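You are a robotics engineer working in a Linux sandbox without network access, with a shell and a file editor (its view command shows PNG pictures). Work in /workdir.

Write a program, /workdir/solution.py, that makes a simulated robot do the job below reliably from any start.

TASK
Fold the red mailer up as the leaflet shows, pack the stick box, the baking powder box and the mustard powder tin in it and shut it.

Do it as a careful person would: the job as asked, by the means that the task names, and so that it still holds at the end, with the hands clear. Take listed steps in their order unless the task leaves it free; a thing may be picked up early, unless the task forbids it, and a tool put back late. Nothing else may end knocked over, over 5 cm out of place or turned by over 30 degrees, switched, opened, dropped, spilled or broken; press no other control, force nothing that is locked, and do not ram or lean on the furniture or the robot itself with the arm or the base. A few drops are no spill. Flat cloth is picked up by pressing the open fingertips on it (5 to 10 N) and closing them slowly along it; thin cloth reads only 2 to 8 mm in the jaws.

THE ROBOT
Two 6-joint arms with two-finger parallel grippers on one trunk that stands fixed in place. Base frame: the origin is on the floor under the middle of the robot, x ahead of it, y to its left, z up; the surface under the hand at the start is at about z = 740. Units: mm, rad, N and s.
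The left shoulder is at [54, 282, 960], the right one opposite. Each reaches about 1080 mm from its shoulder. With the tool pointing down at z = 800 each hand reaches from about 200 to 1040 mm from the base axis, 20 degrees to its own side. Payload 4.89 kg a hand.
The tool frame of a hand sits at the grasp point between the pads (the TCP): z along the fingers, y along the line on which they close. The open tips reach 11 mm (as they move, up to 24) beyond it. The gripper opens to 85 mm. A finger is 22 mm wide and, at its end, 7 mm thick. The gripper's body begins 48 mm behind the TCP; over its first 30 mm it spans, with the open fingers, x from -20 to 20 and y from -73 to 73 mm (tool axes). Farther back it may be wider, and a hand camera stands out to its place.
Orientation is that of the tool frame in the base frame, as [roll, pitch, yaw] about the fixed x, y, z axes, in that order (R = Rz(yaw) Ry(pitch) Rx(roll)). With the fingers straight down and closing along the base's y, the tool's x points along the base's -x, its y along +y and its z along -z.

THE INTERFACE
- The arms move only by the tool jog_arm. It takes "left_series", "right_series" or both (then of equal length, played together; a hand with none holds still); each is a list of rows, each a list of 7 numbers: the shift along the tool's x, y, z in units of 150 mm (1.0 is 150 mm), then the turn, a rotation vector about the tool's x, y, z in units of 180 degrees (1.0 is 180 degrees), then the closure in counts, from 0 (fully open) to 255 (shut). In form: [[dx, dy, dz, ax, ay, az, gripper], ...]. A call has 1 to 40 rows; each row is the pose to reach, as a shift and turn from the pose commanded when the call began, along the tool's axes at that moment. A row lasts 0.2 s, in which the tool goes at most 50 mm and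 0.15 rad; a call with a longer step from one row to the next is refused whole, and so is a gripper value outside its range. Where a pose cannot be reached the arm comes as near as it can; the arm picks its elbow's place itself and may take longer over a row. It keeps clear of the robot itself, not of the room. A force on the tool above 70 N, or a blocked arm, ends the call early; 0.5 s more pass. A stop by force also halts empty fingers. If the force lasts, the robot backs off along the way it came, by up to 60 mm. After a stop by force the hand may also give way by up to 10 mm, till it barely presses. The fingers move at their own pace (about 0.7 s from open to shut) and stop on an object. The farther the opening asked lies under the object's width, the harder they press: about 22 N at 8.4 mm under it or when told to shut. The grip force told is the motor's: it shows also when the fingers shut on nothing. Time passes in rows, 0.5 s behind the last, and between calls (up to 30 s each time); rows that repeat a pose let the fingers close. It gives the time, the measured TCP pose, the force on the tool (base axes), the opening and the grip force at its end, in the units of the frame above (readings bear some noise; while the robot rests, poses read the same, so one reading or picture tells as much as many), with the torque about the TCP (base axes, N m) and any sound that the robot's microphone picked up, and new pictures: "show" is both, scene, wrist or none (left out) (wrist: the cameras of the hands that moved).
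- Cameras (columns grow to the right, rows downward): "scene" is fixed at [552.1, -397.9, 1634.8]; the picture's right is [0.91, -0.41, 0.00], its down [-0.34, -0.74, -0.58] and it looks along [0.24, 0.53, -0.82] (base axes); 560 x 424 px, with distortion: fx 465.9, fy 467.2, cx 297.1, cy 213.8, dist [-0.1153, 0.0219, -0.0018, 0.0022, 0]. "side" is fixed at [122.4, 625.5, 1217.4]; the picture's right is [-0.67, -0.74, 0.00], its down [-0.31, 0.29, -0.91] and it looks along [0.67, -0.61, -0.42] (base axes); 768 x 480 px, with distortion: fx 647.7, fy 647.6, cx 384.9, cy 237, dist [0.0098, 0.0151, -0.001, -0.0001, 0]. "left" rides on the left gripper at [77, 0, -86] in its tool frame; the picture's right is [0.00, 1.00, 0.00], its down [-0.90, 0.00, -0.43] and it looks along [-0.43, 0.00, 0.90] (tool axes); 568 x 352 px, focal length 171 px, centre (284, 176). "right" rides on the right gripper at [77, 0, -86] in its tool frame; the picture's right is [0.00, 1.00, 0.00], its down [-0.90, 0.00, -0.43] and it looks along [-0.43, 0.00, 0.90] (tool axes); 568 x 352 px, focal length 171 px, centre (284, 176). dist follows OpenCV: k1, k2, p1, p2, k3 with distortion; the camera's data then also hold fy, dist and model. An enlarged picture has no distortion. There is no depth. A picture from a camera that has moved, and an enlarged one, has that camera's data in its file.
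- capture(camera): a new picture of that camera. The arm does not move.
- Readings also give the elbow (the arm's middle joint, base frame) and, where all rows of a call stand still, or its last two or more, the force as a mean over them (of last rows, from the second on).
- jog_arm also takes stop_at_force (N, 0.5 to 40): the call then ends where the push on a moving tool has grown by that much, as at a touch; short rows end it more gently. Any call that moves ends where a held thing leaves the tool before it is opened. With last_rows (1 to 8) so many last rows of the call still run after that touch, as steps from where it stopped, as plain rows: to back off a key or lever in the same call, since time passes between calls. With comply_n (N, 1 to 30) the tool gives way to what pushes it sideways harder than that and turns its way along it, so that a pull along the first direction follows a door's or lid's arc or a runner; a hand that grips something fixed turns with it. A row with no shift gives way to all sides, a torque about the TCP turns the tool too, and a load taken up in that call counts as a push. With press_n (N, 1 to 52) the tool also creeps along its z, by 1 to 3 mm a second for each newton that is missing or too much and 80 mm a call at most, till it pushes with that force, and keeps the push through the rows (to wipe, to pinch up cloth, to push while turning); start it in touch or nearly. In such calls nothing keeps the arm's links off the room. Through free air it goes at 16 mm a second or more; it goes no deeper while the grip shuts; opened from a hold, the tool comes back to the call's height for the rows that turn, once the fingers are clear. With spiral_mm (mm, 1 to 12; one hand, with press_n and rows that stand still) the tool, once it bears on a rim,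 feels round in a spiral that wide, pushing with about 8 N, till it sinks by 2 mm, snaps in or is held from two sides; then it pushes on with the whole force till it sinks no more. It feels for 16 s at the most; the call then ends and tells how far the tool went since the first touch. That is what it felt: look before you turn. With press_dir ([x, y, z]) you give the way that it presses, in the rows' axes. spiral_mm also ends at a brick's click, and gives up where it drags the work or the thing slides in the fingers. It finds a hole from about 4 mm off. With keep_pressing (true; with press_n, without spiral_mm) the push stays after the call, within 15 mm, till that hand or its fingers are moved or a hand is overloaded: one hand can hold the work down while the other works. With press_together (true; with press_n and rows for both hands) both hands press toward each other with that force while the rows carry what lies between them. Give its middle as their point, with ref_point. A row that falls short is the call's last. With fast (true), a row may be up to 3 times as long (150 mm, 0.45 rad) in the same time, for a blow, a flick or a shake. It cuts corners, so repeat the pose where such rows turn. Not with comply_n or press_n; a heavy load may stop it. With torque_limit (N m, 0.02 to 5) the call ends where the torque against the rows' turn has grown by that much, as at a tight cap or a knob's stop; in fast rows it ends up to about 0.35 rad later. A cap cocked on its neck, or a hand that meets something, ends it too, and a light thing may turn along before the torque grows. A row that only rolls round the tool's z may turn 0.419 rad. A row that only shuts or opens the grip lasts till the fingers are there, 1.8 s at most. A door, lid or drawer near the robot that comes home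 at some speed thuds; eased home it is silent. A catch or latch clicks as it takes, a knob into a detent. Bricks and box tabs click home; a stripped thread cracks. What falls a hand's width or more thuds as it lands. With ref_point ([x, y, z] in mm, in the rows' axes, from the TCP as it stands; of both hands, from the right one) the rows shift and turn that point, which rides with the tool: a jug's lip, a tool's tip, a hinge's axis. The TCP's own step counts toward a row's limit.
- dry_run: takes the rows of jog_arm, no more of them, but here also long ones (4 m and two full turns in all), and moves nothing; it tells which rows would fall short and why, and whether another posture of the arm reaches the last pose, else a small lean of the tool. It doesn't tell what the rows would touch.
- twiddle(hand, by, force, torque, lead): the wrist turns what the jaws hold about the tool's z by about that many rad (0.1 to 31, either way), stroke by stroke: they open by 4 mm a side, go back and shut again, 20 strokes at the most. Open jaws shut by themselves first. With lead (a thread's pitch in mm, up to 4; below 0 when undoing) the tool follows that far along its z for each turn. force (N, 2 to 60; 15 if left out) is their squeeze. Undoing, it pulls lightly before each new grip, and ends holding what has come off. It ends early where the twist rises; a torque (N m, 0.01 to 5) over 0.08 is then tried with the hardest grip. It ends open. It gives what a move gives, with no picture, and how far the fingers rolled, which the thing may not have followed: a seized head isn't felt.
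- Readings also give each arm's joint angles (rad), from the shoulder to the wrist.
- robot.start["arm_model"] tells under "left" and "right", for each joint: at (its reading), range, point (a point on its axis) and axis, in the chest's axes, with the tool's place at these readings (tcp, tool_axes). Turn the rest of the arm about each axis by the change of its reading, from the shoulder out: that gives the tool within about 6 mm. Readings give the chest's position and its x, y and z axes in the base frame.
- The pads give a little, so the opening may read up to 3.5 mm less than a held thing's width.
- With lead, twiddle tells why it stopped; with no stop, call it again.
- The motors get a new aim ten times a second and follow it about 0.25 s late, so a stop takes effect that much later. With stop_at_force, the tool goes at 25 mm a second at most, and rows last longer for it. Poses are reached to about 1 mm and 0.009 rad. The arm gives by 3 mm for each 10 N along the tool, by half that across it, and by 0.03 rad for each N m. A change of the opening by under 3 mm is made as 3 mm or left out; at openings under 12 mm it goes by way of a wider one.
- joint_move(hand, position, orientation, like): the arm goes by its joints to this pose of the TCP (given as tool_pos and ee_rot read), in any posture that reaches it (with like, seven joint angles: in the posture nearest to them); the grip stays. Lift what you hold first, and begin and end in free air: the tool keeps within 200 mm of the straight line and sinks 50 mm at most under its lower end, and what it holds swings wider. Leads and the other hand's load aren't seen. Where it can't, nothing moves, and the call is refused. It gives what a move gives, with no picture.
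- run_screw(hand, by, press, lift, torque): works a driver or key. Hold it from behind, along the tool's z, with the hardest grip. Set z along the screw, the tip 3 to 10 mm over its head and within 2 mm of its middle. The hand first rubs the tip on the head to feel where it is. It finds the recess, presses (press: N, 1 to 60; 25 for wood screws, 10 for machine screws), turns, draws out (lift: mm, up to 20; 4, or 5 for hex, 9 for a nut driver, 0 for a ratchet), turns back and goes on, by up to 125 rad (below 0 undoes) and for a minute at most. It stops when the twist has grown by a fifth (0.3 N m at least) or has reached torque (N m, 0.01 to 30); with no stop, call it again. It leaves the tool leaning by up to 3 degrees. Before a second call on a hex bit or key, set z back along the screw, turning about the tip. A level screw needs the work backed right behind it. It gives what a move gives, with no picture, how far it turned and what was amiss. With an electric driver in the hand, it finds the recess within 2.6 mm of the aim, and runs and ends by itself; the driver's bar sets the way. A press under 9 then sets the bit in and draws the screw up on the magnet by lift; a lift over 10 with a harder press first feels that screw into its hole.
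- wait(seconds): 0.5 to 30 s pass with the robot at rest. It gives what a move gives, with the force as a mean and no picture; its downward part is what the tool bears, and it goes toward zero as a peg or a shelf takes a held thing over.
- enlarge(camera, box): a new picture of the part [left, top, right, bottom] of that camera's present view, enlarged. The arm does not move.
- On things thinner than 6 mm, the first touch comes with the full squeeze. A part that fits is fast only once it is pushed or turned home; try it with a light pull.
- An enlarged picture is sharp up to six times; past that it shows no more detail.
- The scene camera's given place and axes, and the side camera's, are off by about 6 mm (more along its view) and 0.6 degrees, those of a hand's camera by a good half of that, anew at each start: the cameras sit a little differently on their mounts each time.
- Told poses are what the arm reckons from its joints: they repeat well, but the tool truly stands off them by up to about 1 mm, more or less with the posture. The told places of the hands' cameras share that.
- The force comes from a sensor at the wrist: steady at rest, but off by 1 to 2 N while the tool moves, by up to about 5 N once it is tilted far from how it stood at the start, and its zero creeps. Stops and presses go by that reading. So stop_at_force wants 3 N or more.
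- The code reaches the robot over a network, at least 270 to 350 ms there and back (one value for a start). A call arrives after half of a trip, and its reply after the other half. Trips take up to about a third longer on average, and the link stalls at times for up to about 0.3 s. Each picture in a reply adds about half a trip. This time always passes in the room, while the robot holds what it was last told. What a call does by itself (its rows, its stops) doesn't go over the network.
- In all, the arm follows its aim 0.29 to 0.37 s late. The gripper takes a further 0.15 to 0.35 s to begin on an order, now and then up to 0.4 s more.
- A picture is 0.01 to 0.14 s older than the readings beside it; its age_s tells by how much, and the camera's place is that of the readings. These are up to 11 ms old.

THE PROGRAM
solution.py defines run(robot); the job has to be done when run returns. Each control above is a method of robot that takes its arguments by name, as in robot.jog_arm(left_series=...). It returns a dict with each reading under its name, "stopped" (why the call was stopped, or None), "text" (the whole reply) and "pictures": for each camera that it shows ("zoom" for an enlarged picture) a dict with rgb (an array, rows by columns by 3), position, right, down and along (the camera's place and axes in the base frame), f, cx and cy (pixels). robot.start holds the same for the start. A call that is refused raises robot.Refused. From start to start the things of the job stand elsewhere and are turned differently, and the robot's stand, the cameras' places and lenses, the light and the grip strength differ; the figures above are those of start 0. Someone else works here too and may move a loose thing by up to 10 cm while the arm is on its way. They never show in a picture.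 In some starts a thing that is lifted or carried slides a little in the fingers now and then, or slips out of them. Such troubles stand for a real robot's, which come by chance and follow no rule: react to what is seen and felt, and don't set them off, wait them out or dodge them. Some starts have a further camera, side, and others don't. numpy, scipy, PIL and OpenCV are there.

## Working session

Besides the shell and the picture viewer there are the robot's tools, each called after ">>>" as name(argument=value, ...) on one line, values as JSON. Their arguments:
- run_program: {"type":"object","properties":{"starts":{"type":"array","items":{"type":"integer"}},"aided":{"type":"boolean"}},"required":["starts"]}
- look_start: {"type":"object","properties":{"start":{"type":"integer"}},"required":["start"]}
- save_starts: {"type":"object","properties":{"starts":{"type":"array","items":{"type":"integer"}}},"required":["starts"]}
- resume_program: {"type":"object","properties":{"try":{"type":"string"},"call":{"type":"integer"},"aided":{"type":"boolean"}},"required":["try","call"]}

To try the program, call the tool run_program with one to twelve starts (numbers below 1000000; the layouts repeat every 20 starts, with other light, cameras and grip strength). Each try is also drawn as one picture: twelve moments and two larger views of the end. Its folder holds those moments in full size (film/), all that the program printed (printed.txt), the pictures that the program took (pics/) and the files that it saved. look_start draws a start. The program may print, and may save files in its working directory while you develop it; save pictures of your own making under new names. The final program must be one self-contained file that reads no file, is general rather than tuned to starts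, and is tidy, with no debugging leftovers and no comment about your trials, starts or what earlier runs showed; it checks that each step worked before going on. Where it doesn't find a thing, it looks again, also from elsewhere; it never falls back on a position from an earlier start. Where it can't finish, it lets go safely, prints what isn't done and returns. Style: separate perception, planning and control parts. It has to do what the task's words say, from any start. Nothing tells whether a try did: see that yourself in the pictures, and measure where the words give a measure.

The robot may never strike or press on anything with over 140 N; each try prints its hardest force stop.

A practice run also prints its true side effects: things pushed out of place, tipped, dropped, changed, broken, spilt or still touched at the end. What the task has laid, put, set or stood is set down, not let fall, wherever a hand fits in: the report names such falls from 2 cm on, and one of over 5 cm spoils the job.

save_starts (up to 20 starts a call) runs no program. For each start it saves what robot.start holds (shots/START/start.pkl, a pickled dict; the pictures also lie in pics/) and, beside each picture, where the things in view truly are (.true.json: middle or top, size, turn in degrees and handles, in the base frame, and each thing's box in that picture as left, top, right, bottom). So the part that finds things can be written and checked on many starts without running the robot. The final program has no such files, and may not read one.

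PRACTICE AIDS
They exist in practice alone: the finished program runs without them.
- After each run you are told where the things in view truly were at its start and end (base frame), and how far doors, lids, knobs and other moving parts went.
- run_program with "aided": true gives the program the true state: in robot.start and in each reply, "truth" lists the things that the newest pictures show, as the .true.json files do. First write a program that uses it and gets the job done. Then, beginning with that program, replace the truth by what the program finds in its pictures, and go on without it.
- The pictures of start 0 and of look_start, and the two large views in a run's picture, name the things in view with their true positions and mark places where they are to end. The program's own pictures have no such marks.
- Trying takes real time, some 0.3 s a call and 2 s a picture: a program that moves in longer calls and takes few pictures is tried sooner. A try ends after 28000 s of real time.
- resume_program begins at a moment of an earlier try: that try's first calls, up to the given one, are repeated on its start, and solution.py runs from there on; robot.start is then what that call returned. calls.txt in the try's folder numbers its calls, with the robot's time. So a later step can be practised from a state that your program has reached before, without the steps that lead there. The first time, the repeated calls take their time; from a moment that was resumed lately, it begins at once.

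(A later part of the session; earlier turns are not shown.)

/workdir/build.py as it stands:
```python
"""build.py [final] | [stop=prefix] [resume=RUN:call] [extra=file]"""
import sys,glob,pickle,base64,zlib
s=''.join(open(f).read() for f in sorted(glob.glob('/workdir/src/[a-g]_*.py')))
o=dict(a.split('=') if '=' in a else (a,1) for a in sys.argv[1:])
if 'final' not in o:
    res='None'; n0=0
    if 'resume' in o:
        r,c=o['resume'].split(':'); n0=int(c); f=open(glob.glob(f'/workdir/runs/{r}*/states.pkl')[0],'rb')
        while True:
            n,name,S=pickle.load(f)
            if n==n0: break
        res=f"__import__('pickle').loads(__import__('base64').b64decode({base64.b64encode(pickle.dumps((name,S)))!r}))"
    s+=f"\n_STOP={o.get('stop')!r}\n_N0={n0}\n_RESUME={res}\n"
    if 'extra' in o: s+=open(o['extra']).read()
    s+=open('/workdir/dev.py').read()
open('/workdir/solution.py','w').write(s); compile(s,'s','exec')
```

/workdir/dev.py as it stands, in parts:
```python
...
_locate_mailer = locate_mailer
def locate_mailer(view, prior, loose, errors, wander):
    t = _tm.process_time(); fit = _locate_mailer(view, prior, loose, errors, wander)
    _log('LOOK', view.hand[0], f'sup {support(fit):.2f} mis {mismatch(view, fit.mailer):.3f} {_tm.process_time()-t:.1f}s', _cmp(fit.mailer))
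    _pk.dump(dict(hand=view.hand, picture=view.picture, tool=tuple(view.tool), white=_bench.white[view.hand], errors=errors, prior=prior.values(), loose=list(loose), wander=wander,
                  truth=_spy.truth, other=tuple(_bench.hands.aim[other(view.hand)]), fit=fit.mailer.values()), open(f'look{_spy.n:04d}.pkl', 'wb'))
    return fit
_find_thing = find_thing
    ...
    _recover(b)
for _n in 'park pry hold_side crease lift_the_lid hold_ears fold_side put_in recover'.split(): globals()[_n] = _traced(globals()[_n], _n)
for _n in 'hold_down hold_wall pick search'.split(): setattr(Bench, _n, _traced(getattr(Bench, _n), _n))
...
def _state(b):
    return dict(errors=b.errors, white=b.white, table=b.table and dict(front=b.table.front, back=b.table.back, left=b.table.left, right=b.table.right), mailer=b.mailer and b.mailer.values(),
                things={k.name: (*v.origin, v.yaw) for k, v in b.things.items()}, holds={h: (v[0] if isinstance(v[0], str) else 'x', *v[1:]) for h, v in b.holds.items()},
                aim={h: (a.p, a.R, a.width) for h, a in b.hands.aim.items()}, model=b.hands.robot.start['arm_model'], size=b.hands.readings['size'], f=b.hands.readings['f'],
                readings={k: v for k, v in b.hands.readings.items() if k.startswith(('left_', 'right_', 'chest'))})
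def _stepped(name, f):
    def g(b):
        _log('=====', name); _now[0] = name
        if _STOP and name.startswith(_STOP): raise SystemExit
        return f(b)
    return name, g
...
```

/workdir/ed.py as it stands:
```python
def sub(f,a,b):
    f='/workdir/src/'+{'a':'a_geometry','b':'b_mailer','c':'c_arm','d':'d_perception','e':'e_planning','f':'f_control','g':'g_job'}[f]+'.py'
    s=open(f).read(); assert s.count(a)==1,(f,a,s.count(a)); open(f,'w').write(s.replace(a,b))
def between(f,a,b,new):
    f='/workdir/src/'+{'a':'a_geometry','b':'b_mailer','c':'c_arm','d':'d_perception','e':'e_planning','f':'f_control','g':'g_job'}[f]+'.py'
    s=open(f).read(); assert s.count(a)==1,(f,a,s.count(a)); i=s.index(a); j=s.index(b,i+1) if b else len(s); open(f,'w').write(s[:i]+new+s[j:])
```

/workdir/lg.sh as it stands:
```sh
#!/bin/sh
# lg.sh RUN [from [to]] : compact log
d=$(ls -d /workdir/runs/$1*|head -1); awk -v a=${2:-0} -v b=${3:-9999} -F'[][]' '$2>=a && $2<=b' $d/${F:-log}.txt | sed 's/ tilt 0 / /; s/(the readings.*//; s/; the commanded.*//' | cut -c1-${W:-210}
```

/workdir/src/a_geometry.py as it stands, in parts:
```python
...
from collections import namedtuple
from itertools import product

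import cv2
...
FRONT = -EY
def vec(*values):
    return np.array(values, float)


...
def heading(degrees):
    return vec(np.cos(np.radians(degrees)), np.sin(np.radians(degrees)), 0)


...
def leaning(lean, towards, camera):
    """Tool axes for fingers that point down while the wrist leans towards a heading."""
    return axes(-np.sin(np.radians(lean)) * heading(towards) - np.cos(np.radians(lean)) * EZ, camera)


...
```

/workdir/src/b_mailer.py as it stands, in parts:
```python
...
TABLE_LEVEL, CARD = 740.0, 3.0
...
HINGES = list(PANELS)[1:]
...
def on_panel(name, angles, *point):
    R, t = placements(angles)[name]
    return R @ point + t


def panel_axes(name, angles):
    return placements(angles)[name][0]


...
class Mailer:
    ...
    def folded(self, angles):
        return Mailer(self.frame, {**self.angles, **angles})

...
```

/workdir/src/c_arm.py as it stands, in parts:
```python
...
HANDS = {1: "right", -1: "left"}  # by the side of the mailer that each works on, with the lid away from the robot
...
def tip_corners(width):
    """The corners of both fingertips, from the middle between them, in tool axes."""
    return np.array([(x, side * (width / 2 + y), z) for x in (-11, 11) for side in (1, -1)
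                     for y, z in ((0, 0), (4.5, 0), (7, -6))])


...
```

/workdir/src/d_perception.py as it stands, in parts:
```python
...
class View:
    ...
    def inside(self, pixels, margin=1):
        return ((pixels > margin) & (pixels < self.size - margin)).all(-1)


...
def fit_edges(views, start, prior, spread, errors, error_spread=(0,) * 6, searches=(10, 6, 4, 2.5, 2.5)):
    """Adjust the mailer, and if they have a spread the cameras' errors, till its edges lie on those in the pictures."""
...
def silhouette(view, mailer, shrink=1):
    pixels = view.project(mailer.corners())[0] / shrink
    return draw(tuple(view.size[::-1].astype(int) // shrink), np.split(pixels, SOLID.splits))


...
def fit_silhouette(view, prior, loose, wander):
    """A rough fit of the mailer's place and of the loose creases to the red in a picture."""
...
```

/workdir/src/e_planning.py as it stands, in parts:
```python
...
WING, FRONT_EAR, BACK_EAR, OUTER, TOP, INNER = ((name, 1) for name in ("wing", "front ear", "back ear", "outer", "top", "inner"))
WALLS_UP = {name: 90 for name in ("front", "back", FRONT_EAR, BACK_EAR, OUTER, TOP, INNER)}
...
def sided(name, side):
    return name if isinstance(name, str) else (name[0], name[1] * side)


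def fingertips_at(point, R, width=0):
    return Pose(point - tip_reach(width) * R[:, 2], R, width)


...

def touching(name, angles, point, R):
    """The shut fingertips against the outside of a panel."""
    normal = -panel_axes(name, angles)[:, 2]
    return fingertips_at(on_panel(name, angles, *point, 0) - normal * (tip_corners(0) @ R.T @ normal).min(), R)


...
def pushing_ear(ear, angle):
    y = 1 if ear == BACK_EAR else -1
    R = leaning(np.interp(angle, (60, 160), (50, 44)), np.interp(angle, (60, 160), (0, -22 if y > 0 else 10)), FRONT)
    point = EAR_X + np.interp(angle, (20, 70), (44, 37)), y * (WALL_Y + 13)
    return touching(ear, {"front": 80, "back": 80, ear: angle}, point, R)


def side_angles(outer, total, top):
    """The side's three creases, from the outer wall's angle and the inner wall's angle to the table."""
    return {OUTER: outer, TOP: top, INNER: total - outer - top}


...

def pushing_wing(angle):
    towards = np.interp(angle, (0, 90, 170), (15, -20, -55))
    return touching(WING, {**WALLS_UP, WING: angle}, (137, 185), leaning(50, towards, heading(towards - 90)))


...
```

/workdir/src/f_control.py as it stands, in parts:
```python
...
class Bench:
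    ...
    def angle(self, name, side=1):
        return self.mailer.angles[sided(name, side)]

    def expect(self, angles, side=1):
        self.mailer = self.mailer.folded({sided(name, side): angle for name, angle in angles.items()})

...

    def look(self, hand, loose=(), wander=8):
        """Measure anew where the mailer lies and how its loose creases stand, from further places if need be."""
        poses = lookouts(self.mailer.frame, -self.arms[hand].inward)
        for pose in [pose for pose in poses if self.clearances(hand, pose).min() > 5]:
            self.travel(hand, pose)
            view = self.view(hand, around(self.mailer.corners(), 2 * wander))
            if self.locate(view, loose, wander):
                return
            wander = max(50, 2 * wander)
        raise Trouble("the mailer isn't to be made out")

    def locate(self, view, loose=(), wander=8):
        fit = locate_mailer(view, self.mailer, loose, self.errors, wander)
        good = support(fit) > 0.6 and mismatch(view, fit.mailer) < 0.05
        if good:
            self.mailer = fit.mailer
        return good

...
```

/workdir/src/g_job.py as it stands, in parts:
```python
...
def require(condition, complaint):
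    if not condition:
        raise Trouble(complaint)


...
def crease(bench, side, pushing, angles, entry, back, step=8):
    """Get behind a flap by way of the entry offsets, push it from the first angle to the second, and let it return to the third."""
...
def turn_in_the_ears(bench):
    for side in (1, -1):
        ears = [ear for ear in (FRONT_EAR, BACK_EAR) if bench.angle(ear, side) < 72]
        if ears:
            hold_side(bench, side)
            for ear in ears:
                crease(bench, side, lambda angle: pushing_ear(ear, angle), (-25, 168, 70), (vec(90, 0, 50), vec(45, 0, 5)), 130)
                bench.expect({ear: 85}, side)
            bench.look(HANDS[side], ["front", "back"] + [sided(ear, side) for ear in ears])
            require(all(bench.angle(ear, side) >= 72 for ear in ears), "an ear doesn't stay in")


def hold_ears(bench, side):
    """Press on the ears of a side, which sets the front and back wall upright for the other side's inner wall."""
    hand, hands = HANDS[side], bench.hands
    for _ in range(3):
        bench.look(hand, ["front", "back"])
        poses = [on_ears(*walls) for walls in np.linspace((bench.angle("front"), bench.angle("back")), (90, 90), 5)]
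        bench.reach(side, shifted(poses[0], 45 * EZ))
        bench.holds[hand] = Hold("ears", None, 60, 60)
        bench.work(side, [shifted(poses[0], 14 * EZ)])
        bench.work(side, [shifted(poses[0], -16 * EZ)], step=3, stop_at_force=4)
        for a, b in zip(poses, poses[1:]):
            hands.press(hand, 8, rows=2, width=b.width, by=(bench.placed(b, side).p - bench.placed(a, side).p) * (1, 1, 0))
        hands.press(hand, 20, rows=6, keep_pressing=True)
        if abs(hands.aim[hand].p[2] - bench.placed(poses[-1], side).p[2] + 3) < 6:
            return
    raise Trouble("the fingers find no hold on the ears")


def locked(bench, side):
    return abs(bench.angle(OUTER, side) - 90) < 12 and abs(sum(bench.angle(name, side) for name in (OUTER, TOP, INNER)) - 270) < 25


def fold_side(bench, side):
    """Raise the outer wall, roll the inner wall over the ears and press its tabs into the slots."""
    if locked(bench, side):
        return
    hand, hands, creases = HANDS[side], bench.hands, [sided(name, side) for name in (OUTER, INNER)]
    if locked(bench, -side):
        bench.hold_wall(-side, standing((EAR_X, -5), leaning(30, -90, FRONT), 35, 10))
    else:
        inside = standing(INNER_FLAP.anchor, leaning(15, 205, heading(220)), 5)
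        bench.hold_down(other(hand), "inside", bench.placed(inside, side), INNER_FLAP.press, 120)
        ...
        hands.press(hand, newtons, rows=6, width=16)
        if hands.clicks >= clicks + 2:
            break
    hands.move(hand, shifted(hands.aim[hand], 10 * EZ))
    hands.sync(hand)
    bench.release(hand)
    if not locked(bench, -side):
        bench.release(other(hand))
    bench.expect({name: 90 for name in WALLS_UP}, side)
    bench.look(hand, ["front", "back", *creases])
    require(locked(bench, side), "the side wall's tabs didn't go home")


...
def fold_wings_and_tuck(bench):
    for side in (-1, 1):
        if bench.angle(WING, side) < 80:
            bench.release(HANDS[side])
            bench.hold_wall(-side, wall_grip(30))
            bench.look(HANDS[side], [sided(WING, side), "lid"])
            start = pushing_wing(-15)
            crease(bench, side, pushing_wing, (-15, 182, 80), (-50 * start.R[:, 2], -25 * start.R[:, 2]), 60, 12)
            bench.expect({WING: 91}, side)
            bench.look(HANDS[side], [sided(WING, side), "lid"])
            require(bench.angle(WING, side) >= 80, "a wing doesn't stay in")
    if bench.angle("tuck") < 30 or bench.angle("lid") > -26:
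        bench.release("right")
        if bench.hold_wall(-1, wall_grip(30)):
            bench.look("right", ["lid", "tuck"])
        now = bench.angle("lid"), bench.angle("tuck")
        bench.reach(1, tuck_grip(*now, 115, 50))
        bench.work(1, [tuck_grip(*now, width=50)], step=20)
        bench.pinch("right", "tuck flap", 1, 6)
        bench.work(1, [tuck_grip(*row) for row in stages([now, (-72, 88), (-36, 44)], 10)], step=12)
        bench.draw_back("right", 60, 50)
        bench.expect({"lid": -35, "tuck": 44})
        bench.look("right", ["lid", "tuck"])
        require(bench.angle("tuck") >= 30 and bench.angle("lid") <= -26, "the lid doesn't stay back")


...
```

View /workdir/runs/054_start3/film.png

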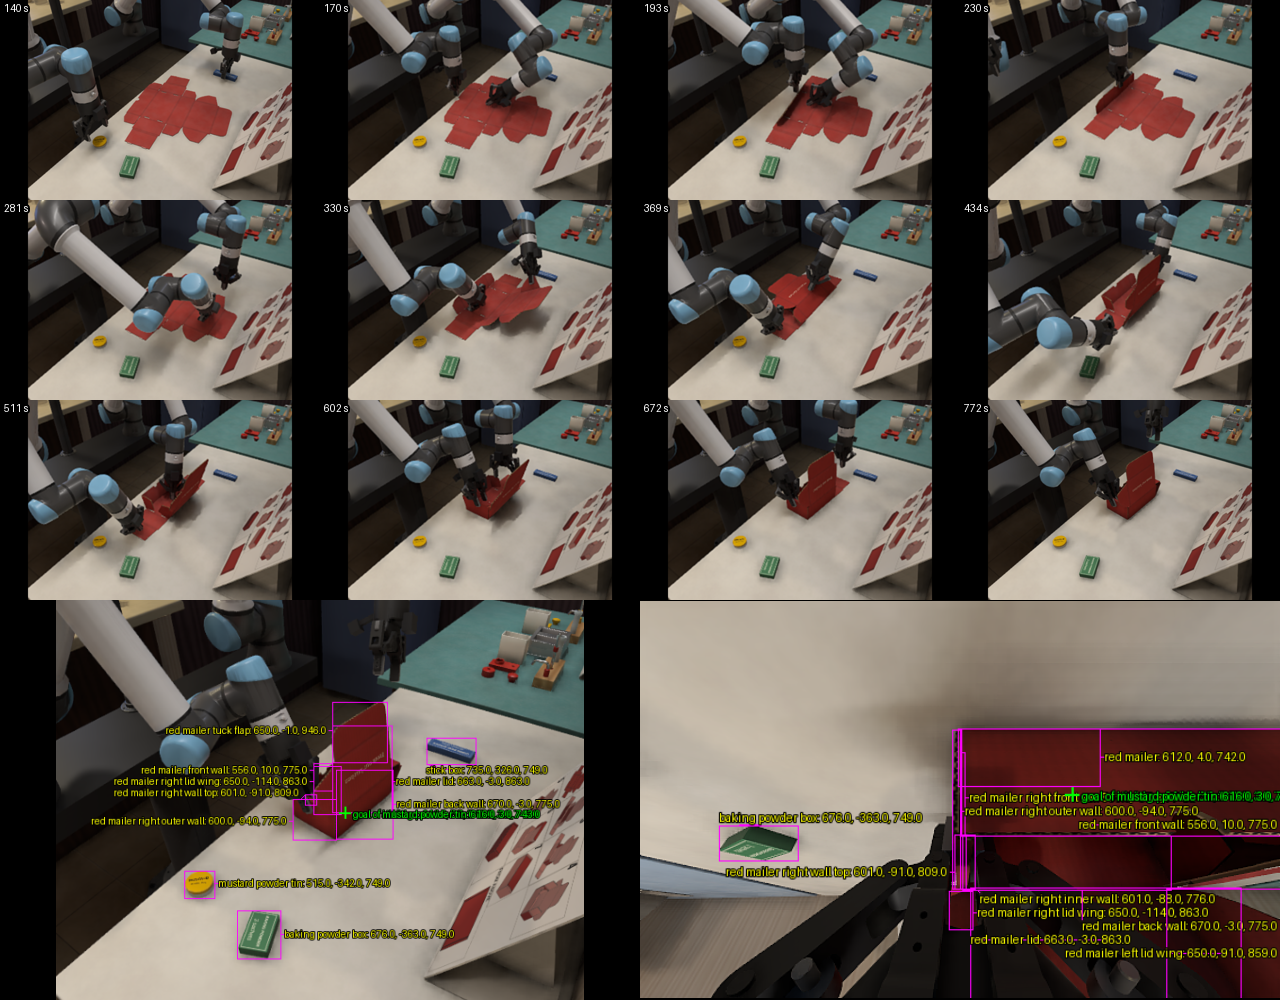

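```bash
cd /workdir && F=calls_log W=200 ./lg.sh 054 220 254;  F=calls_log W=200 ./lg.sh 054 279 300
```

```text
[220] r 11  [216.2   6.6  85.2] F [ 0.1 -0.2  1.6] w 49.2 [605.0, -1.0, 741.0] -92.0 0 fr=70 ba=65 li=11 feR=85 beR=84 oR=38 iR=43 feL=85 beL=84
[221] r 7  [145.4   6.5  70.4] F [ 0.7 -0.6  1.5] w 49.2 [605.0, -1.0, 741.0] -92.0 0 fr=70 ba=65 feR=85 beR=84 oR=56 tR=4 iR=87 feL=85 beL=84
[222] r 16  [80.9  5.7 78.1] F [0.7 1.5 0.5] w 38.0 [605.0, -1.0, 741.0] -92.0 0 fr=70 ba=65 feR=92 beR=91 oR=91 tR=8 iR=115 feL=85 beL=84
[223] l 2  [-23.4  -5.5  39.4] F [ 0.9 -0.4 -0.2] w 0.0 [605.0, -1.0, 741.0] -92.0 0 fr=70 ba=65 feR=91 beR=91 oR=91 tR=8 iR=116 feL=85 beL=84
[224] l 3  [-51.3 -18.4 154.7] F [ 1.2 -0.9 -0.6] w 0.0 [606.0, 0.0, 741.0] -92.0 0 fr=70 ba=65 li=11 feR=90 beR=90 oR=90 tR=8 iR=116 feL=85 wL=44
[225] l 10  [-163.3    1.1  252.7] F [ 2.5 -2.5  0.6] w 85.2 [605.0, 0.0, 741.0] -92.0 0 fr=70 ba=65 li=11 feR=90 beR=90 oR=90 tR=8 iR=116 wL=44
[227] l 20  [-99.3   7.2 125.7] F [ 1.1 -0.8  0.3] w 82.4 [605.0, 0.0, 741.0] -92.0 0 fr=70 ba=65 feR=89 beR=89 oR=90 tR=8 iR=116 feL=85 beL=84 wL=44
[228] l 1  [-100.3    6.7   94.7] F [ 0.7 -1.2  0. ] w 82.4 [605.0, 0.0, 741.0] -92.0 0 ba=65 feR=89 beR=89 oR=90 tR=8 iR=116 feL=85 beL=84 wL=44
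[229] l 10  [-100.     7.1   86.4] F [ 1.  -0.5  0.9] w 82.4 [605.0, 0.0, 741.0] -92.0 0 feR=89 beR=89 oR=90 tR=8 iR=116 feL=84 beL=84 wL=43
[230] l 2 8 [-101.2    5.    86.8] F [ 1.6 -0.   2.5] w 68.8 [605.0, 0.0, 741.0] -92.0 0 feR=89 beR=89 oR=89 tR=8 iR=116 feL=84 beL=84 wL=43
[231] l 2 8 [-101.4    4.    87.1] F [ 0.9 -0.1  2.1] w 55.6 [605.0, 0.0, 741.0] -92.0 0 feR=89 beR=89 oR=89 tR=8 iR=116 feL=85 beL=84 wL=43
[232] l 2 8 [-101.8    2.4   86.6] F [ 0.5 -0.7  1.2] w 42.8 [605.0, 0.0, 741.0] -92.0 0 feR=89 beR=89 oR=89 tR=8 iR=116 feL=85 beL=84 wL=43
[233] l 2 8 [-102.     0.6   86.5] F [ 0.9 -0.5  1. ] w 30.4 [605.0, 0.0, 741.0] -92.0 0 feR=89 beR=89 oR=89 tR=8 iR=116 feL=85 beL=84 wL=43
[234] l 6 20 [-101.9    1.6   75.1] F [ 0.3 -1.4  6.2] w 31.6 [605.0, 1.0, 741.0] -92.0 0 feR=90 beR=89 oR=89 tR=8 iR=116 feL=84 beL=84 wL=32
[235] r 12  [91.   5.8 62.3] F [-2. -1.  7.] w 15.6 [605.0, 1.0, 741.0] -92.0 0 feR=90 beR=90 oR=90 tR=41 iR=126 feL=85 beL=84 wL=19
[236] r 1  [92.8  2.6 55.4] F [-2.4  1.1 -1.2] w 16.0 [605.0, -1.0, 742.0] -92.0 0 feR=90 beR=90 oR=90 tR=44 iR=125 feL=84 beL=83 wL=18
[237] r 1  [94.5  2.5 55.1] F [-4.5  1.  -1.3] w 15.6 [605.0, -1.0, 742.0] -92.0 0 feR=90 beR=90 oR=90 tR=46 iR=125 feL=83 beL=83 wL=18
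[238] r 2  [95.8  2.8 55.2] F [ 2.5 -0.1 -0.7] w 9.2 [605.0, -1.0, 742.0] -92.0 0 feR=90 beR=90 oR=90 tR=56 iR=123 feL=83 beL=82 wL=18
[239] r 2  [95.2  2.6 55.7] F [-1.   0.9 -0.6] w 14.8 [605.0, -1.0, 742.0] -92.0 0 feR=90 beR=90 oR=90 tR=53 iR=120 feL=83 beL=82 wL=18
[240] r 3  [95.5  2.6 41.2] F [-1.7 -0.3  1.5] w 15.2 [605.0, -1.0, 741.0] -92.0 0 feR=90 beR=90 oR=90 tR=52 iR=123 feL=83 beL=82 wL=18
[241] r 4 20 [95.1  2.3 32.6] F [-1.8 -2.8 16.8] w 14.8 [605.0, -1.0, 741.0] -92.0 0 fr=91 feR=90 beR=90 oR=90 tR=63 iR=113 feL=83 beL=82 wL=17
[242] r 4 35 [95.   2.1 31.2] F [ 1.1 -5.2 34.9] w 14.8 [605.0, -1.0, 741.0] -92.0 0 fr=91 feR=90 beR=90 oR=90 tR=70 iR=106 feL=83 beL=82 wL=17
[243] r 4 35 [96.1  2.2 31.2] F [ 4.1 -4.  36. ] w 9.2 [605.0, -1.0, 741.0] -92.0 0 fr=91 feR=90 beR=90 oR=90 tR=70 iR=110 feL=83 beL=82 wL=17
[244] r 6 35 [95.6  2.4 31. ] F [ 3.  -4.2 34.5] w 16.0 [605.0, -1.0, 741.0] -92.0 0 fr=91 feR=90 beR=90 oR=90 tR=72 iR=107 feL=82 beL=82 wL=16
[245] r 4 45 [95.6  2.4 30.8] F [ 3.7 -5.  43.7] w 16.0 [605.0, -1.0, 741.0] -92.0 0 fr=91 feR=90 beR=90 oR=90 tR=73 iR=106 feL=82 beL=82 wL=17
[246] r 4 45 [96.2  2.5 30.7] F [ 5.1 -6.1 48.6] w 9.2 [605.0, -1.0, 741.0] -92.0 0 ba=83 feR=90 beR=90 oR=90 tR=77 iR=103 feL=82 beL=82 wL=16
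[247] r 6 45 [95.   2.6 29.4] F [ 3.1 -4.7 43.9] w 16.0 [605.0, -1.0, 741.0] -92.0 0 ba=84 feR=90 beR=90 oR=90 tR=87 iR=93 feL=83 beL=82 wL=13
[248] r 1  [95.2  2.8 29.7] F [ 1.  -2.3 25.1] w 16.0 [605.0, -1.0, 741.0] -92.0 0 ba=84 feR=90 beR=90 oR=90 tR=88 iR=92 feL=83 beL=82 wL=12
[249] r 2  [95.2  2.5 30.3] F [0.4 1.2 1.3] w 55.2 [605.0, -1.0, 741.0] -92.0 0 ba=84 feR=90 beR=90 oR=90 tR=88 iR=92 feL=83 beL=82 wL=11
[250] r 6  [95.3  1.2 98.5] F [ 0.8  0.2 -0.9] w 55.2 [605.0, -1.0, 742.0] -92.0 0 feR=90 beR=90 oR=90 tR=88 iR=92 feL=83 beL=82 wL=11
[251] l 4  [-102.1    0.9  109.1] F [ 1.1 -0.8 -0.4] w 30.8 [612.0, 3.0, 741.0] -97.0 0 li=8 feR=90 beR=90 oR=90 tR=88 iR=92 feL=82 beL=81 wL=27
[252] l 2  [-102.     1.7  135.2] F [ 0.9 -0.8  0.7] w 30.8 [612.0, 3.0, 741.0] -97.0 0 ba=88 li=8 feR=90 beR=90 oR=90 tR=88 iR=92 feL=82 beL=81 wL=27
[253] l 2  [-112.4   -9.1  193.5] F [ 1.  -0.8 -0.6] w 30.8 [612.0, 3.0, 741.0] -97.0 0 fr=91 ba=88 li=8 feR=90 beR=90 oR=90 tR=88 iR=92 wL=27
[254] r 10  [167.3  13.9 252.4] F [-0.7  0.7  0.1] w 85.2 [612.0, 3.0, 741.0] -97.0 0 fr=91 ba=88 li=8 tR=88 feL=82 beL=81 wL=27
[280] l 11  [-215.6    6.3   85. ] F [ 3.9 -2.8  0. ] w 49.2 [612.0, 3.0, 742.0] -97.0 0 fr=90 feR=90 beR=90 oR=90 tR=87 iR=94 oL=36 tL=6 iL=38 wL=40
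[281] l 7  [-147.8    6.5   72.1] F [-1.8 -2.6  3.9] w 49.2 [612.0, 1.0, 742.0] -97.0 0 feR=90 beR=90 oR=90 tR=86 iR=94 feL=86 beL=85 oL=54 tL=11 iL=76 wL=95
[282] l 16  [-81.2   6.2  78.6] F [ 0.3 -1.2  1.4] w 38.0 [612.0, 3.0, 742.0] -97.0 0 feR=90 beR=90 oR=90 tR=86 iR=94 feL=90 beL=90 oL=90 tL=15 iL=108 wL=88
[283] l 12  [-91.3   5.4  63.4] F [ 1.2 -1.8 10.3] w 16.8 [612.0, 2.0, 742.0] -97.0 0 feR=90 beR=90 oR=90 tR=86 iR=94 feL=90 beL=90 oL=90 tL=33 iL=131 wL=84
[284] l 1  [-93.8   2.2  58.2] F [ 0.8 -1.2  1.5] w 15.6 [611.0, 4.0, 742.0] -97.0 0 feR=90 beR=90 oR=90 tR=86 iR=94 feL=90 beL=90 oL=90 tL=42 iL=127 wL=84
[285] l 1  [-94.1   3.   58.4] F [ 2.8 -1.2  5.5] w 15.2 [612.0, 4.0, 742.0] -97.0 0 feR=90 beR=90 oR=90 tR=86 iR=94 feL=90 beL=90 oL=90 tL=42 iL=127 wL=84
[286] l 2  [-96.1   3.   58. ] F [-2.4 -0.8  5.8] w 9.2 [612.0, 3.0, 742.0] -97.0 0 feR=90 beR=90 oR=90 tR=86 iR=94 feL=90 beL=90 oL=90 tL=57 iL=123 wL=82
[287] l 2  [-96.1   2.6  58.3] F [ 2.7 -1.3  1. ] w 15.2 [612.0, 4.0, 742.0] -97.0 0 feR=90 beR=90 oR=90 tR=86 iR=94 feL=90 beL=90 oL=90 tL=51 iL=121 wL=82
[288] l 3  [-94.1   1.6  49.5] F [  1.7 -10.6  18.7] w 15.2 [613.0, 4.0, 742.0] -97.0 1 feR=90 beR=90 oR=90 tR=86 iR=94 feL=90 beL=90 oL=90 tL=48 iL=124 wL=83
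[289] l 4 20 [-93.9   1.2  48. ] F [  0.8 -11.   19.9] w 15.6 [613.0, 4.0, 742.0] -98.0 1 feR=90 beR=90 oR=90 tR=86 iR=94 feL=90 beL=90 oL=90 tL=48 iL=124 wL=83
[290] l 4 35 [-93.7  -0.1  41.7] F [  2.1 -15.4  29.4] w 15.6 [614.0, 4.0, 742.0] -98.0 1 feR=90 beR=90 oR=90 tR=86 iR=94 feL=90 beL=90 oL=90 tL=50 iL=123 wL=84
[291] l 4 35 [-96.2  -0.1  40.1] F [ -4.4 -14.9  36.1] w 9.6 [616.0, 3.0, 742.0] -98.0 0 feR=90 beR=90 oR=90 tR=86 iR=94 feL=90 beL=90 oL=90 tL=57 iL=122 wL=85
[292] l 6 35 [-93.5  -0.9  35.6] F [  1.4 -18.5  37.8] w 16.8 [618.0, 2.0, 742.0] -99.0 0 feR=90 beR=90 oR=90 tR=86 iR=95 feL=90 beL=90 oL=90 tL=57 iL=117 wL=86
[293] l 4 45 [-93.5  -0.7  35.3] F [  0.5 -20.1  46.1] w 17.2 [618.0, 2.0, 742.0] -100.0 0 feR=90 beR=90 oR=90 tR=86 iR=95 feL=90 beL=90 oL=90 tL=58 iL=116 wL=86
[294] l 4 45 [-95.1  -0.3  35.2] F [ -5.3 -16.1  46.1] w 10.4 [618.0, 1.0, 742.0] -100.0 1 feR=90 beR=90 oR=90 tR=85 iR=95 feL=90 beL=90 oL=90 tL=59 iL=120 wL=86
[295] l 6 45 [-94.2  -0.3  34.5] F [ -1.8 -17.6  45.9] w 16.0 [619.0, 1.0, 742.0] -100.0 0 feR=90 beR=90 oR=90 tR=85 iR=95 feL=90 beL=90 oL=90 tL=70 iL=106 wL=87
[296] l 1  [-93.5  -0.9  35.1] F [  1.  -15.6  25.6] w 16.4 [619.0, 1.0, 742.0] -100.0 0 feR=90 beR=90 oR=90 tR=85 iR=95 feL=90 beL=90 oL=90 tL=69 iL=107 wL=87
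[297] l 2  [-93.7  -1.   35. ] F [  1.8 -16.7  26.4] w 55.2 [619.0, 1.0, 742.0] -100.0 0 feR=90 beR=90 oR=90 tR=85 iR=95 feL=90 beL=89 oL=90 tL=70 iL=95 wL=86
[298] l 6  [-96.2   6.7 101.2] F [ 1.2 -1.3 -0.4] w 55.2 [612.0, 3.0, 742.0] -97.0 0 feR=90 beR=90 oR=90 tR=85 iR=96 feL=87 beL=85 oL=57 tL=40 iL=77 wL=80
[299] l 10  [-158.9  -13.3  252.6] F [ 1.8 -1.7  0.3] w 85.2 [612.0, 4.0, 742.0] -97.0 0 fr=90 ba=87 li=12 feR=90 beR=90 oR=90 tR=85 iR=96 wL=80
```

```bash
cd /workdir && ./lg.sh 049 | grep -n -E "LOOK|heard|fold_side|pinch|TROUBLE" | tail -22 | cut -c1-200
```

```text
2:[193] > fold_side 1
4:[201] LOOK r sup 0.82 mis 0.017 0.5s at [609.9  -0.8 -89. ] err [-0.1  0.2 -0. ] fr=67/67 ba=61/63 li=8/7 feR=85/85 beR=83/83 wR=41/41 feL=86/86 beL=85/84 
6:[212] LOOK r sup 0.83 mis 0.016 0.6s at [610.4  -0.1 -89.1] err [ 0.4  0.9 -0.1] fr=67/67 ba=61/63 li=8/7 feR=84/85 beR=83/83 tR=9 iR=62 wR=40 feL=85/86 beL=85/84 
7:[215] pinch inner wall 2.8 [-0.9 -0.7  1.3]
8:[220] LOOK r sup 0.78 mis 0.018 0.5s at [610.5  -0.2 -89. ] err [0.5 0.8 0. ] fr=67/67 ba=61/63 li=9/7 feR=84/85 beR=83/83 oR=34/38 tR=111 iR=67 wR=41 feL=86/86 beL=85/84 
11:[243] heard: click, click
13:[251] LOOK r sup 0.72 mis 0.016 0.7s at [609.1  -0.6 -89. ] err [ 0.1  1.4 -0. ] fr=87/87 ba=86/88 li=7/4 feR=90 beR=90 oR=89 tR=90/90 iR=90 wR=40/34 feL=84/84 beL=84/83 
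14:[251] > fold_side -1
16:[256] pinch side wall 9.6 [ 0.3 -1.  -0.9]
17:[258] LOOK l sup 0.82 mis 0.017 0.5s at [608.9  -0.1 -89. ] err [-0.1 -0.1 -0. ] fr=87/87 ba=86/88 li=6/4 feR=90/90 beR=90/90 oR=90/90 tR=90/90 iR=90/90 wR=35/34 feL=83 beL=84 
19:[269] LOOK l sup 0.83 mis 0.021 0.5s at [608.9  -0.  -88.9] err [-0.1 -0.   0.1] fr=87/88 ba=87/88 li=5/4 feR=90/90 beR=90/90 oR=90/90 tR=90/90 iR=90/90 wR=35/34 feL=83 beL=83 tL=9 iL=63 
20:[272] pinch inner wall 2.8 [-1.1 -0.2  0.2]
21:[277] LOOK l sup 0.79 mis 0.013 0.5s at [608.8  -1.1 -88.8] err [-0.2 -1.1  0.2] fr=88/88 ba=87/88 li=5/4 feR=90/90 beR=90/90 oR=90/90 tR=90/90 iR=90/90 wR=35/34 feL=84 beL=84 oL=37 tL=-23 iL=67/41
22:[289] heard: click, click
23:[294] LOOK l sup 0.82 mis 0.027 0.6s at [609.1  -0.8 -88.9] err [ 0.1 -0.8  0.1] fr=89/89 ba=89/89 li=5/4 feR=90/90 beR=90/90 oR=90/90 tR=90/90 iR=90/91 wR=35/34 feL=90 beL=90 oL=90 tL=90 iL=90 
```

```bash
cd /workdir && python3 - <<'E'
from ed import *
sub('e','''def touching(name, angles, point, R):
    """The shut fingertips against the outside of a panel."""
    normal = -panel_axes(name, angles)[:, 2]
    return fingertips_at(on_panel(name, angles, *point, 0) - normal * (tip_corners(0) @ R.T @ normal).min(), R)
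''','''def touching(name, angles, point, R, inside=False):
    """The shut fingertips against the outside of a panel, or against its inside."""
    normal = panel_axes(name, angles)[:, 2] * (1 if inside else -1)
    return fingertips_at(on_panel(name, angles, *point, CARD * inside) - normal * (tip_corners(0) @ R.T @ normal).min(), R)
''')
sub('e','''def pushing_wing(angle):
    towards = np.interp(angle, (0, 90, 170), (15, -20, -55))
    return touching(WING, {**WALLS_UP, WING: angle}, (137, 185), leaning(50, towards, heading(towards - 90)))
''','''def pushing_wing(lid, angle):
    towards = np.interp(angle, (0, 90, 170), (15, -20, -55))
    return touching(WING, {**WALLS_UP, "lid": lid, WING: angle}, (137, 185), leaning(50, towards, heading(towards - 90)))


def flattening_wing(lid, angle):
    R = leaning(40, np.interp(angle, (-50, 90), (-40, -100)), FRONT)
    return touching(WING, {**WALLS_UP, "lid": lid, WING: angle}, (135, 190), R, inside=True)
''')
sub('f','''    def look(self, hand, loose=(), wander=8):
        """Measure anew where the mailer lies and how its loose creases stand, from further places if need be."""
''','''    def look(self, hand, loose=(), wander=8, otherwise=None):
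        """Measure anew where the mailer lies and how its loose creases stand, from further places if need be.

        `otherwise` is a second guess at the mailer, for a move that may have gone either way."""
''')
sub('f','''self.locate(view, loose, wander):''','''self.locate(view, loose, wander, otherwise):''')
sub('f','''    def locate(self, view, loose=(), wander=8):
        fit = locate_mailer(view, self.mailer, loose, self.errors, wander)
''','''    def locate(self, view, loose=(), wander=8, otherwise=None):
        fit = locate_mailer(view, [self.mailer] + [otherwise] * bool(otherwise), loose, self.errors, wander)
''')
sub('d','''def locate_mailer(view, prior, loose, errors, wander):
    """The better of two fits: one begun at the prior, one at the best silhouette."""
    spread = np.r_[wander, wander, 0, wander / 2, [15 if name in loose else 4 for name in HINGES]]
    rough = fit_silhouette(view, prior, loose, wander)
    fits = [fit_edges([view], start, start, spread, errors) for start in (prior, rough)]
''','''def locate_mailer(view, guesses, loose, errors, wander):
    """The best of the fits that begin at these guesses and at the best silhouettes near them."""
    spread = np.r_[wander, wander, 0, wander / 2, [15 if name in loose else 4 for name in HINGES]]
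    starts = guesses + [fit_silhouette(view, guess, loose, wander) for guess in guesses]
    fits = [fit_edges([view], start, start, spread, errors) for start in starts]
''')
sub('g','''    bench.expect({name: 90 for name in WALLS_UP}, side)
    bench.look(hand, ["front", "back", *creases])
''','''    sprung = bench.mailer.folded({sided(name, side): angle for name, angle in side_angles(57, 174, 40).items()})
    bench.expect(WALLS_UP, side)
    bench.look(hand, ["front", "back", sided(WING, side), *creases], 12, sprung if hands.clicks < clicks + 2 else None)
''')
sub('g','''    bench.look(hand, ["front", "back"])
    if bench.angle(OUTER, side) < 28:
''','''    bench.look(hand, ["front", "back", sided(WING, side)])
    if bench.angle(WING, side) > (22 if locked(bench, -side) else 65):
        flatten_wing(bench, side)
    if bench.angle(OUTER, side) < 28:
''')
sub('g','''def fold_side(bench, side):
''','''def flatten_wing(bench, side):
    """Bend a wing back out of the way of the hand that folds the side wall under it."""
    pushing, wing = partial(flattening_wing, bench.angle("back") + bench.angle("lid") - 90), bench.angle(WING, side)
    crease(bench, side, pushing, (wing + 20, -50, 20), (vec(0, -20, 60), vec(0, -10, 25)), 70, 12)
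    bench.expect({WING: 0}, side)
    bench.look(HANDS[side], ["back", "lid", sided(WING, side)])
    require(bench.angle(WING, side) < 30, "a wing stays in the way")


def fold_side(bench, side):
''')
sub('g','''    for side in (1, -1):
        fold_side(bench, side)
''','''    for side in sorted((1, -1), key=lambda side: -bench.angle(WING, side)):
        fold_side(bench, side)
''')
sub('g','''lambda angle: pushing_ear(ear, angle)''','''partial(pushing_ear, ear)''')
sub('g','''            start = pushing_wing(-15)
            crease(bench, side, pushing_wing, (-15, 182, 80), (-50 * start.R[:, 2], -25 * start.R[:, 2]), 60, 12)
''','''            pushing, first = partial(pushing_wing, bench.angle("lid")), bench.angle(WING, side) - 18
            crease(bench, side, pushing, (first, 182, 80), np.outer((-50, -25), pushing(first).R[:, 2]), 60, 12)
''')
sub('a','''from itertools import product
''','''from functools import partial
from itertools import product
''')
E
sed -i 's/prior=prior.values()/prior=[p.values() for p in prior]/' dev.py; sed -i "s/hold_ears fold_side put_in/hold_ears flatten_wing fold_side put_in/" dev.py
python3 build.py stop=pack resume=054:192
```

```text
(no output)
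```

>>> resume_program(try="054_start3", call=192, aided=true)

```text
start 3: the program ran to its end; ended at 861 s after 141 calls; force stops 0; side effects: gift box left side is still touched; gift box left inner is still touched; picture: runs/055_start3/film.png
truly, at the start (base frame, mm): red mailer middle [589.0, -41.0, 741.0], turned -79.0 degrees; stick box middle [727.0, 240.0, 749.0], turned 179.0 degrees; red mailer inside top [593.0, -40.0, 743.0], turned -79.0 degrees; baking powder box middle [676.0, -363.0, 749.0], turned -67.0 degrees; mustard powder tin middle [510.0, -275.0, 749.0], turned 58.0 degrees; red mailer right inner wall middle [627.0, -243.0, 741.0], turned to 0.0 degrees (shut 90.0, open 0.0); red mailer left inner wall middle [550.0, 160.0, 741.0], turned to 0.0 degrees (shut 90.0, open 0.0); red mailer right front ear middle [524.0, -176.0, 741.0], turned to -0.0 degrees (shut 90.0, open 0.0); red mailer left back ear middle [653.0, 94.0, 741.0], turned to 0.0 degrees (shut 90.0, open 0.0); red mailer right wall top middle [621.0, -207.0, 741.0], turned to 0.0 degrees (shut 90.0, open 0.0); red mailer left wall top middle [557.0, 125.0, 741.0], turned to 0.0 degrees (shut 90.0, open 0.0); red mailer left lid wing middle [743.0, 102.0, 741.0], turned to 0.0 degrees (shut 90.0, open 0.0); red mailer left outer wall middle [564.0, 89.0, 741.0], turned to -0.0 degrees (shut 90.0, open 0.0); red mailer right outer wall middle [614.0, -171.0, 741.0], turned to -0.0 degrees (shut 90.0, open 0.0); red mailer left front ear middle [479.0, 60.0, 741.0], turned to -0.0 degrees (shut 90.0, open 0.0); red mailer right back ear middle [698.0, -142.0, 741.0], turned to 0.0 degrees (shut 90.0, open 0.0)
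truly, at the end (base frame, mm): red mailer middle [606.0, -8.0, 742.0], turned -92.0 degrees; stick box middle [735.0, 326.0, 749.0], turned 180.0 degrees; red mailer inside top [610.0, -8.0, 743.0], turned -92.0 degrees; baking powder box middle [676.0, -363.0, 749.0], turned -67.0 degrees; mustard powder tin middle [515.0, -342.0, 749.0], turned 43.0 degrees; red mailer left wall top middle [609.0, 87.0, 809.0], turned to 90.6 degrees (shut 90.0, open 0.0); red mailer left front ear middle [578.0, 88.0, 774.0], turned to 89.5 degrees (shut 90.0, open 0.0); red mailer left inner wall middle [609.0, 84.0, 776.0], turned to 89.8 degrees (shut 90.0, open 0.0); red mailer left outer wall middle [609.0, 90.0, 775.0], turned to 89.6 degrees (shut 90.0, open 0.0); red mailer left back ear middle [641.0, 86.0, 774.0], turned to 89.5 degrees (shut 90.0, open 0.0); red mailer front wall middle [550.0, -6.0, 775.0], turned to 90.2 degrees (shut 90.0, open 0.0); red mailer left lid wing middle [675.0, 77.0, 868.0], turned to 89.0 degrees (shut 90.0, open 0.0); red mailer back wall middle [663.0, -10.0, 775.0], turned to 89.3 degrees (shut 90.0, open 0.0); red mailer lid middle [693.0, -11.0, 855.0], turned to -31.9 degrees (shut 90.0, open 0.0); red mailer right lid wing middle [669.0, -97.0, 868.0], turned to 89.9 degrees (shut 90.0, open 0.0); red mailer right inner wall middle [603.0, -100.0, 776.0], turned to 90.9 degrees (shut 90.0, open 0.0)
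truly, parts that move: red mailer right inner wall turns from 90 (shut) to 0 (open) degrees: 0 at the start, 0 to 132.1 on the way, 90.9 at the end; red mailer left inner wall turns from 90 (shut) to 0 (open) degrees: 0 at the start, 0 to 134.9 on the way, 89.8 at the end; red mailer right front ear turns from 90 (shut) to 0 (open) degrees: -0 at the start, -5.4 to 161.6 on the way, 89.5 at the end; red mailer left back ear turns from 90 (shut) to 0 (open) degrees: 0 at the start, -8.8 to 161 on the way, 89.5 at the end; red mailer right wall top turns from 90 (shut) to 0 (open) degrees: 0 at the start, -0.6 to 91.2 on the way, 88.6 at the end; red mailer left wall top turns from 90 (shut) to 0 (open) degrees: 0 at the start, -1.6 to 94.3 on the way, 90.6 at the end; red mailer left lid wing turns from 90 (shut) to 0 (open) degrees: 0 at the start, 0 to 169.5 on the way, 89 at the end; red mailer left outer wall turns from 90 (shut) to 0 (open) degrees: -0 at the start, -0 to 91 on the way, 89.6 at the end
```

```bash
cd /workdir; ./lg.sh 055 | sed 's/feR=[0-9/]* //; s/beR=[0-9/]* //; s/feL=[0-9/]* //; s/beL=[0-9/]* //'
```

```text
[192] ===== fold the side walls
[192] > fold_side -1
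[192] > hold_down right inside 40 120
[200] LOOK l sup 0.80 mis 0.003 0.6s at [604.9  -1.5 -92.4] err [-0.1 -0.5 -0.4] fr=69/70 ba=64/65 li=12/11 wL=44 
[200] > pry left ('inner', 1) -1
[211] LOOK l sup 0.82 mis 0.003 0.5s at [605.3  -2.1 -92.3] err [ 0.3 -0.1 -0.3] fr=69/70 ba=64/65 li=12/11 tL=12 iL=59 wL=43 
[214] pinch inner wall 2.8 [-1.7  0.9  0.3]
[219] LOOK l sup 0.82 mis 0.003 0.5s at [604.7  -2.3 -92.4] err [-0.3 -0.3 -0.4] fr=69/70 ba=63/65 li=13/11 oL=36/38 tL=6 iL=39 wL=43 
[222] > hold_ears 1
[226] LOOK r sup 0.81 mis 0.012 0.5s at [604.9  -2.3 -92.6] err [-0.1  0.7  0.4] fr=69/70 ba=64/65 li=12/11 oL=91/90 tL=7/8 iL=116/117 wL=44/44 
[236] STOP stopped in row 1 (left hand): the held thing left the tool
[238] pinch doubled wall 9.2 [-0.9 -3.3  2.1]
[247] heard: click, click
[251] STOP stopped in row 4 (right hand): the held thing left the tool
[255] LOOK l sup 0.76 mis 0.018 0.6s at [608.   -5.4 -91. ] err [ 1.  -0.4 -0. ] fr=90/91 ba=88/89 li=9/8 oL=89 tL=90/93 iL=90 wL=42/31 
[255] > fold_side 1
[255] > hold_wall -1
[258] pinch side wall 9.6 [-1.7 -1.3  0.1]
[260] LOOK r sup 0.84 mis 0.005 0.5s at [607.8  -6.1 -91.3] err [ 0.8 -0.1 -0.3] fr=90/91 ba=88/89 li=9/8 oL=90/90 tL=90/93 iL=90/87 wL=33/32 
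[260] > pry right ('inner', 1) 1
[271] LOOK r sup 0.81 mis 0.009 0.5s at [607.3  -5.8 -91.4] err [ 0.3  0.2 -0.4] fr=90/90 ba=88/89 li=8/8 tR=12 iR=62 oL=90/90 tL=90/93 iL=90/88 wL=32/32 
[274] pinch inner wall 2.8 [1.1 1.1 0.8]
[279] LOOK r sup 0.82 mis 0.014 0.6s at [607.2  -5.5 -91.4] err [ 0.2  0.5 -0.4] fr=90/90 ba=88/88 li=8/8 oR=34 tR=6 iR=40/40 oL=91/90 tL=90/92 iL=90/88 wL=32/32 
[284] STOP stopped in row 1 (right hand): the held thing left the tool
[286] pinch doubled wall 9.2 [ 1.5 -3.   2.3]
[292] heard: click, click
[297] LOOK r sup 0.80 mis 0.012 0.6s at [606.7  -6.3 -91.6] err [ 0.7  0.7 -0.6] fr=90/90 ba=89/89 li=9/8 oR=90 tR=90 iR=90 oL=91/90 tL=90/92 iL=90/88 wL=32/32 
[297] ===== fold the wings and the tuck flap
[299] > hold_wall 1
[302] pinch side wall 9.6 [ 0.4 -1.1 -0.7]
[304] LOOK l sup 0.79 mis 0.012 0.6s at [606.7  -6.9 -91.5] err [ 0.7 -0.9  0.5] fr=90/90 ba=89/89 li=9/8 oR=90/90 tR=90/90 iR=90/90 oL=90 tL=90 iL=90 wL=32/32 
[304] > crease -1 60 12
[311] LOOK l sup 0.81 mis 0.014 0.5s at [607.1  -7.3 -91.7] err [ 0.1 -0.3  0.3] fr=90/90 ba=89/89 li=7/8 oR=90/90 tR=90/90 iR=90/91 oL=89 tL=90 iL=90 wL=88/89 
[313] > hold_wall -1
[316] pinch side wall 9.6 [-1.2 -1.  -0.1]
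[318] LOOK r sup 0.80 mis 0.012 0.6s at [606.9  -7.2 -92. ] err [ 0.9  0.8 -0. ] fr=90/90 ba=89/89 li=8/8 oR=89 tR=90 iR=90 oL=90/90 tL=90/91 iL=90/90 wL=89/89 
[318] > crease 1 60 12
[325] LOOK r sup 0.79 mis 0.017 0.5s at [606.9  -7.1 -92.1] err [ 0.9  0.9 -0.1] fr=90/90 ba=89/89 li=7/8 oR=89 tR=90 iR=90 wR=89/90 oL=91/90 tL=90/91 iL=90/90 wL=89/89 
[325] > hold_wall -1
[328] pinch tuck flap 2.8 [ 0.1 -0.4  0.1]
[333] LOOK r sup 0.86 mis 0.013 0.6s at [606.9  -7.1 -92.1] err [ 0.9  0.9 -0.1] fr=90/90 ba=90/89 li=-33/-32 tu=41 oR=89 tR=90 iR=90/91 wR=89/90 oL=91/90 tL=90/91 iL=90/90 wL=
[333] ===== pack the things
```

```bash
cd /workdir && cat > lg.sh <<'E'
#!/bin/sh
# lg.sh RUN [from [to]] : compact log
d=$(ls -d /workdir/runs/$1*|head -1); awk -v a=${2:-0} -v b=${3:-9999} -F'[][]' '$2>=a && $2<=b' $d/${F:-log}.txt | sed 's/ tilt 0 / /; s/(the readings.*//; s/; the commanded.*//' | sed -E 's/ (fr|ba|[fb]e[RL]|[oti][RL]|w[RL])=(8[7-9]|9[0-3])(\/(8[7-9]|9[0-3]))?\b//g; s/\.0,/,/g; s/\.0\]/]/g; s/  +/ /g; s/\[ /[/g' | grep -v "held thing left" | cut -c1-${W:-210}
E
python3 build.py stop=zzz resume=055:333 2>&1 | tail -1; python3 - <<'E'
import pickle
f=open('/workdir/runs/055_start3/states.pkl','rb')
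L=[]
while True:
    try: L.append(pickle.load(f)[:2])
    except EOFError: break
print(L[-2:])
E
```

```text
EOFError: Ran out of input
[(331, 'fold the wings and the tuck flap'), (332, 'fold the wings and the tuck flap')]
```

```bash
cd /workdir && python3 - <<'E'
s=open('dev.py').read()
s=s.replace("""        if _STOP and name.startswith(_STOP): raise SystemExit
""","""        with open('states.pkl', 'ab') as fh: _pk.dump((_spy.n, name, _state(b)), fh)
        if _STOP and name.startswith(_STOP): raise SystemExit
""")
open('dev.py','w').write(s)
E
python3 build.py stop=zzz resume=055:332
```

```text
(no output)
```

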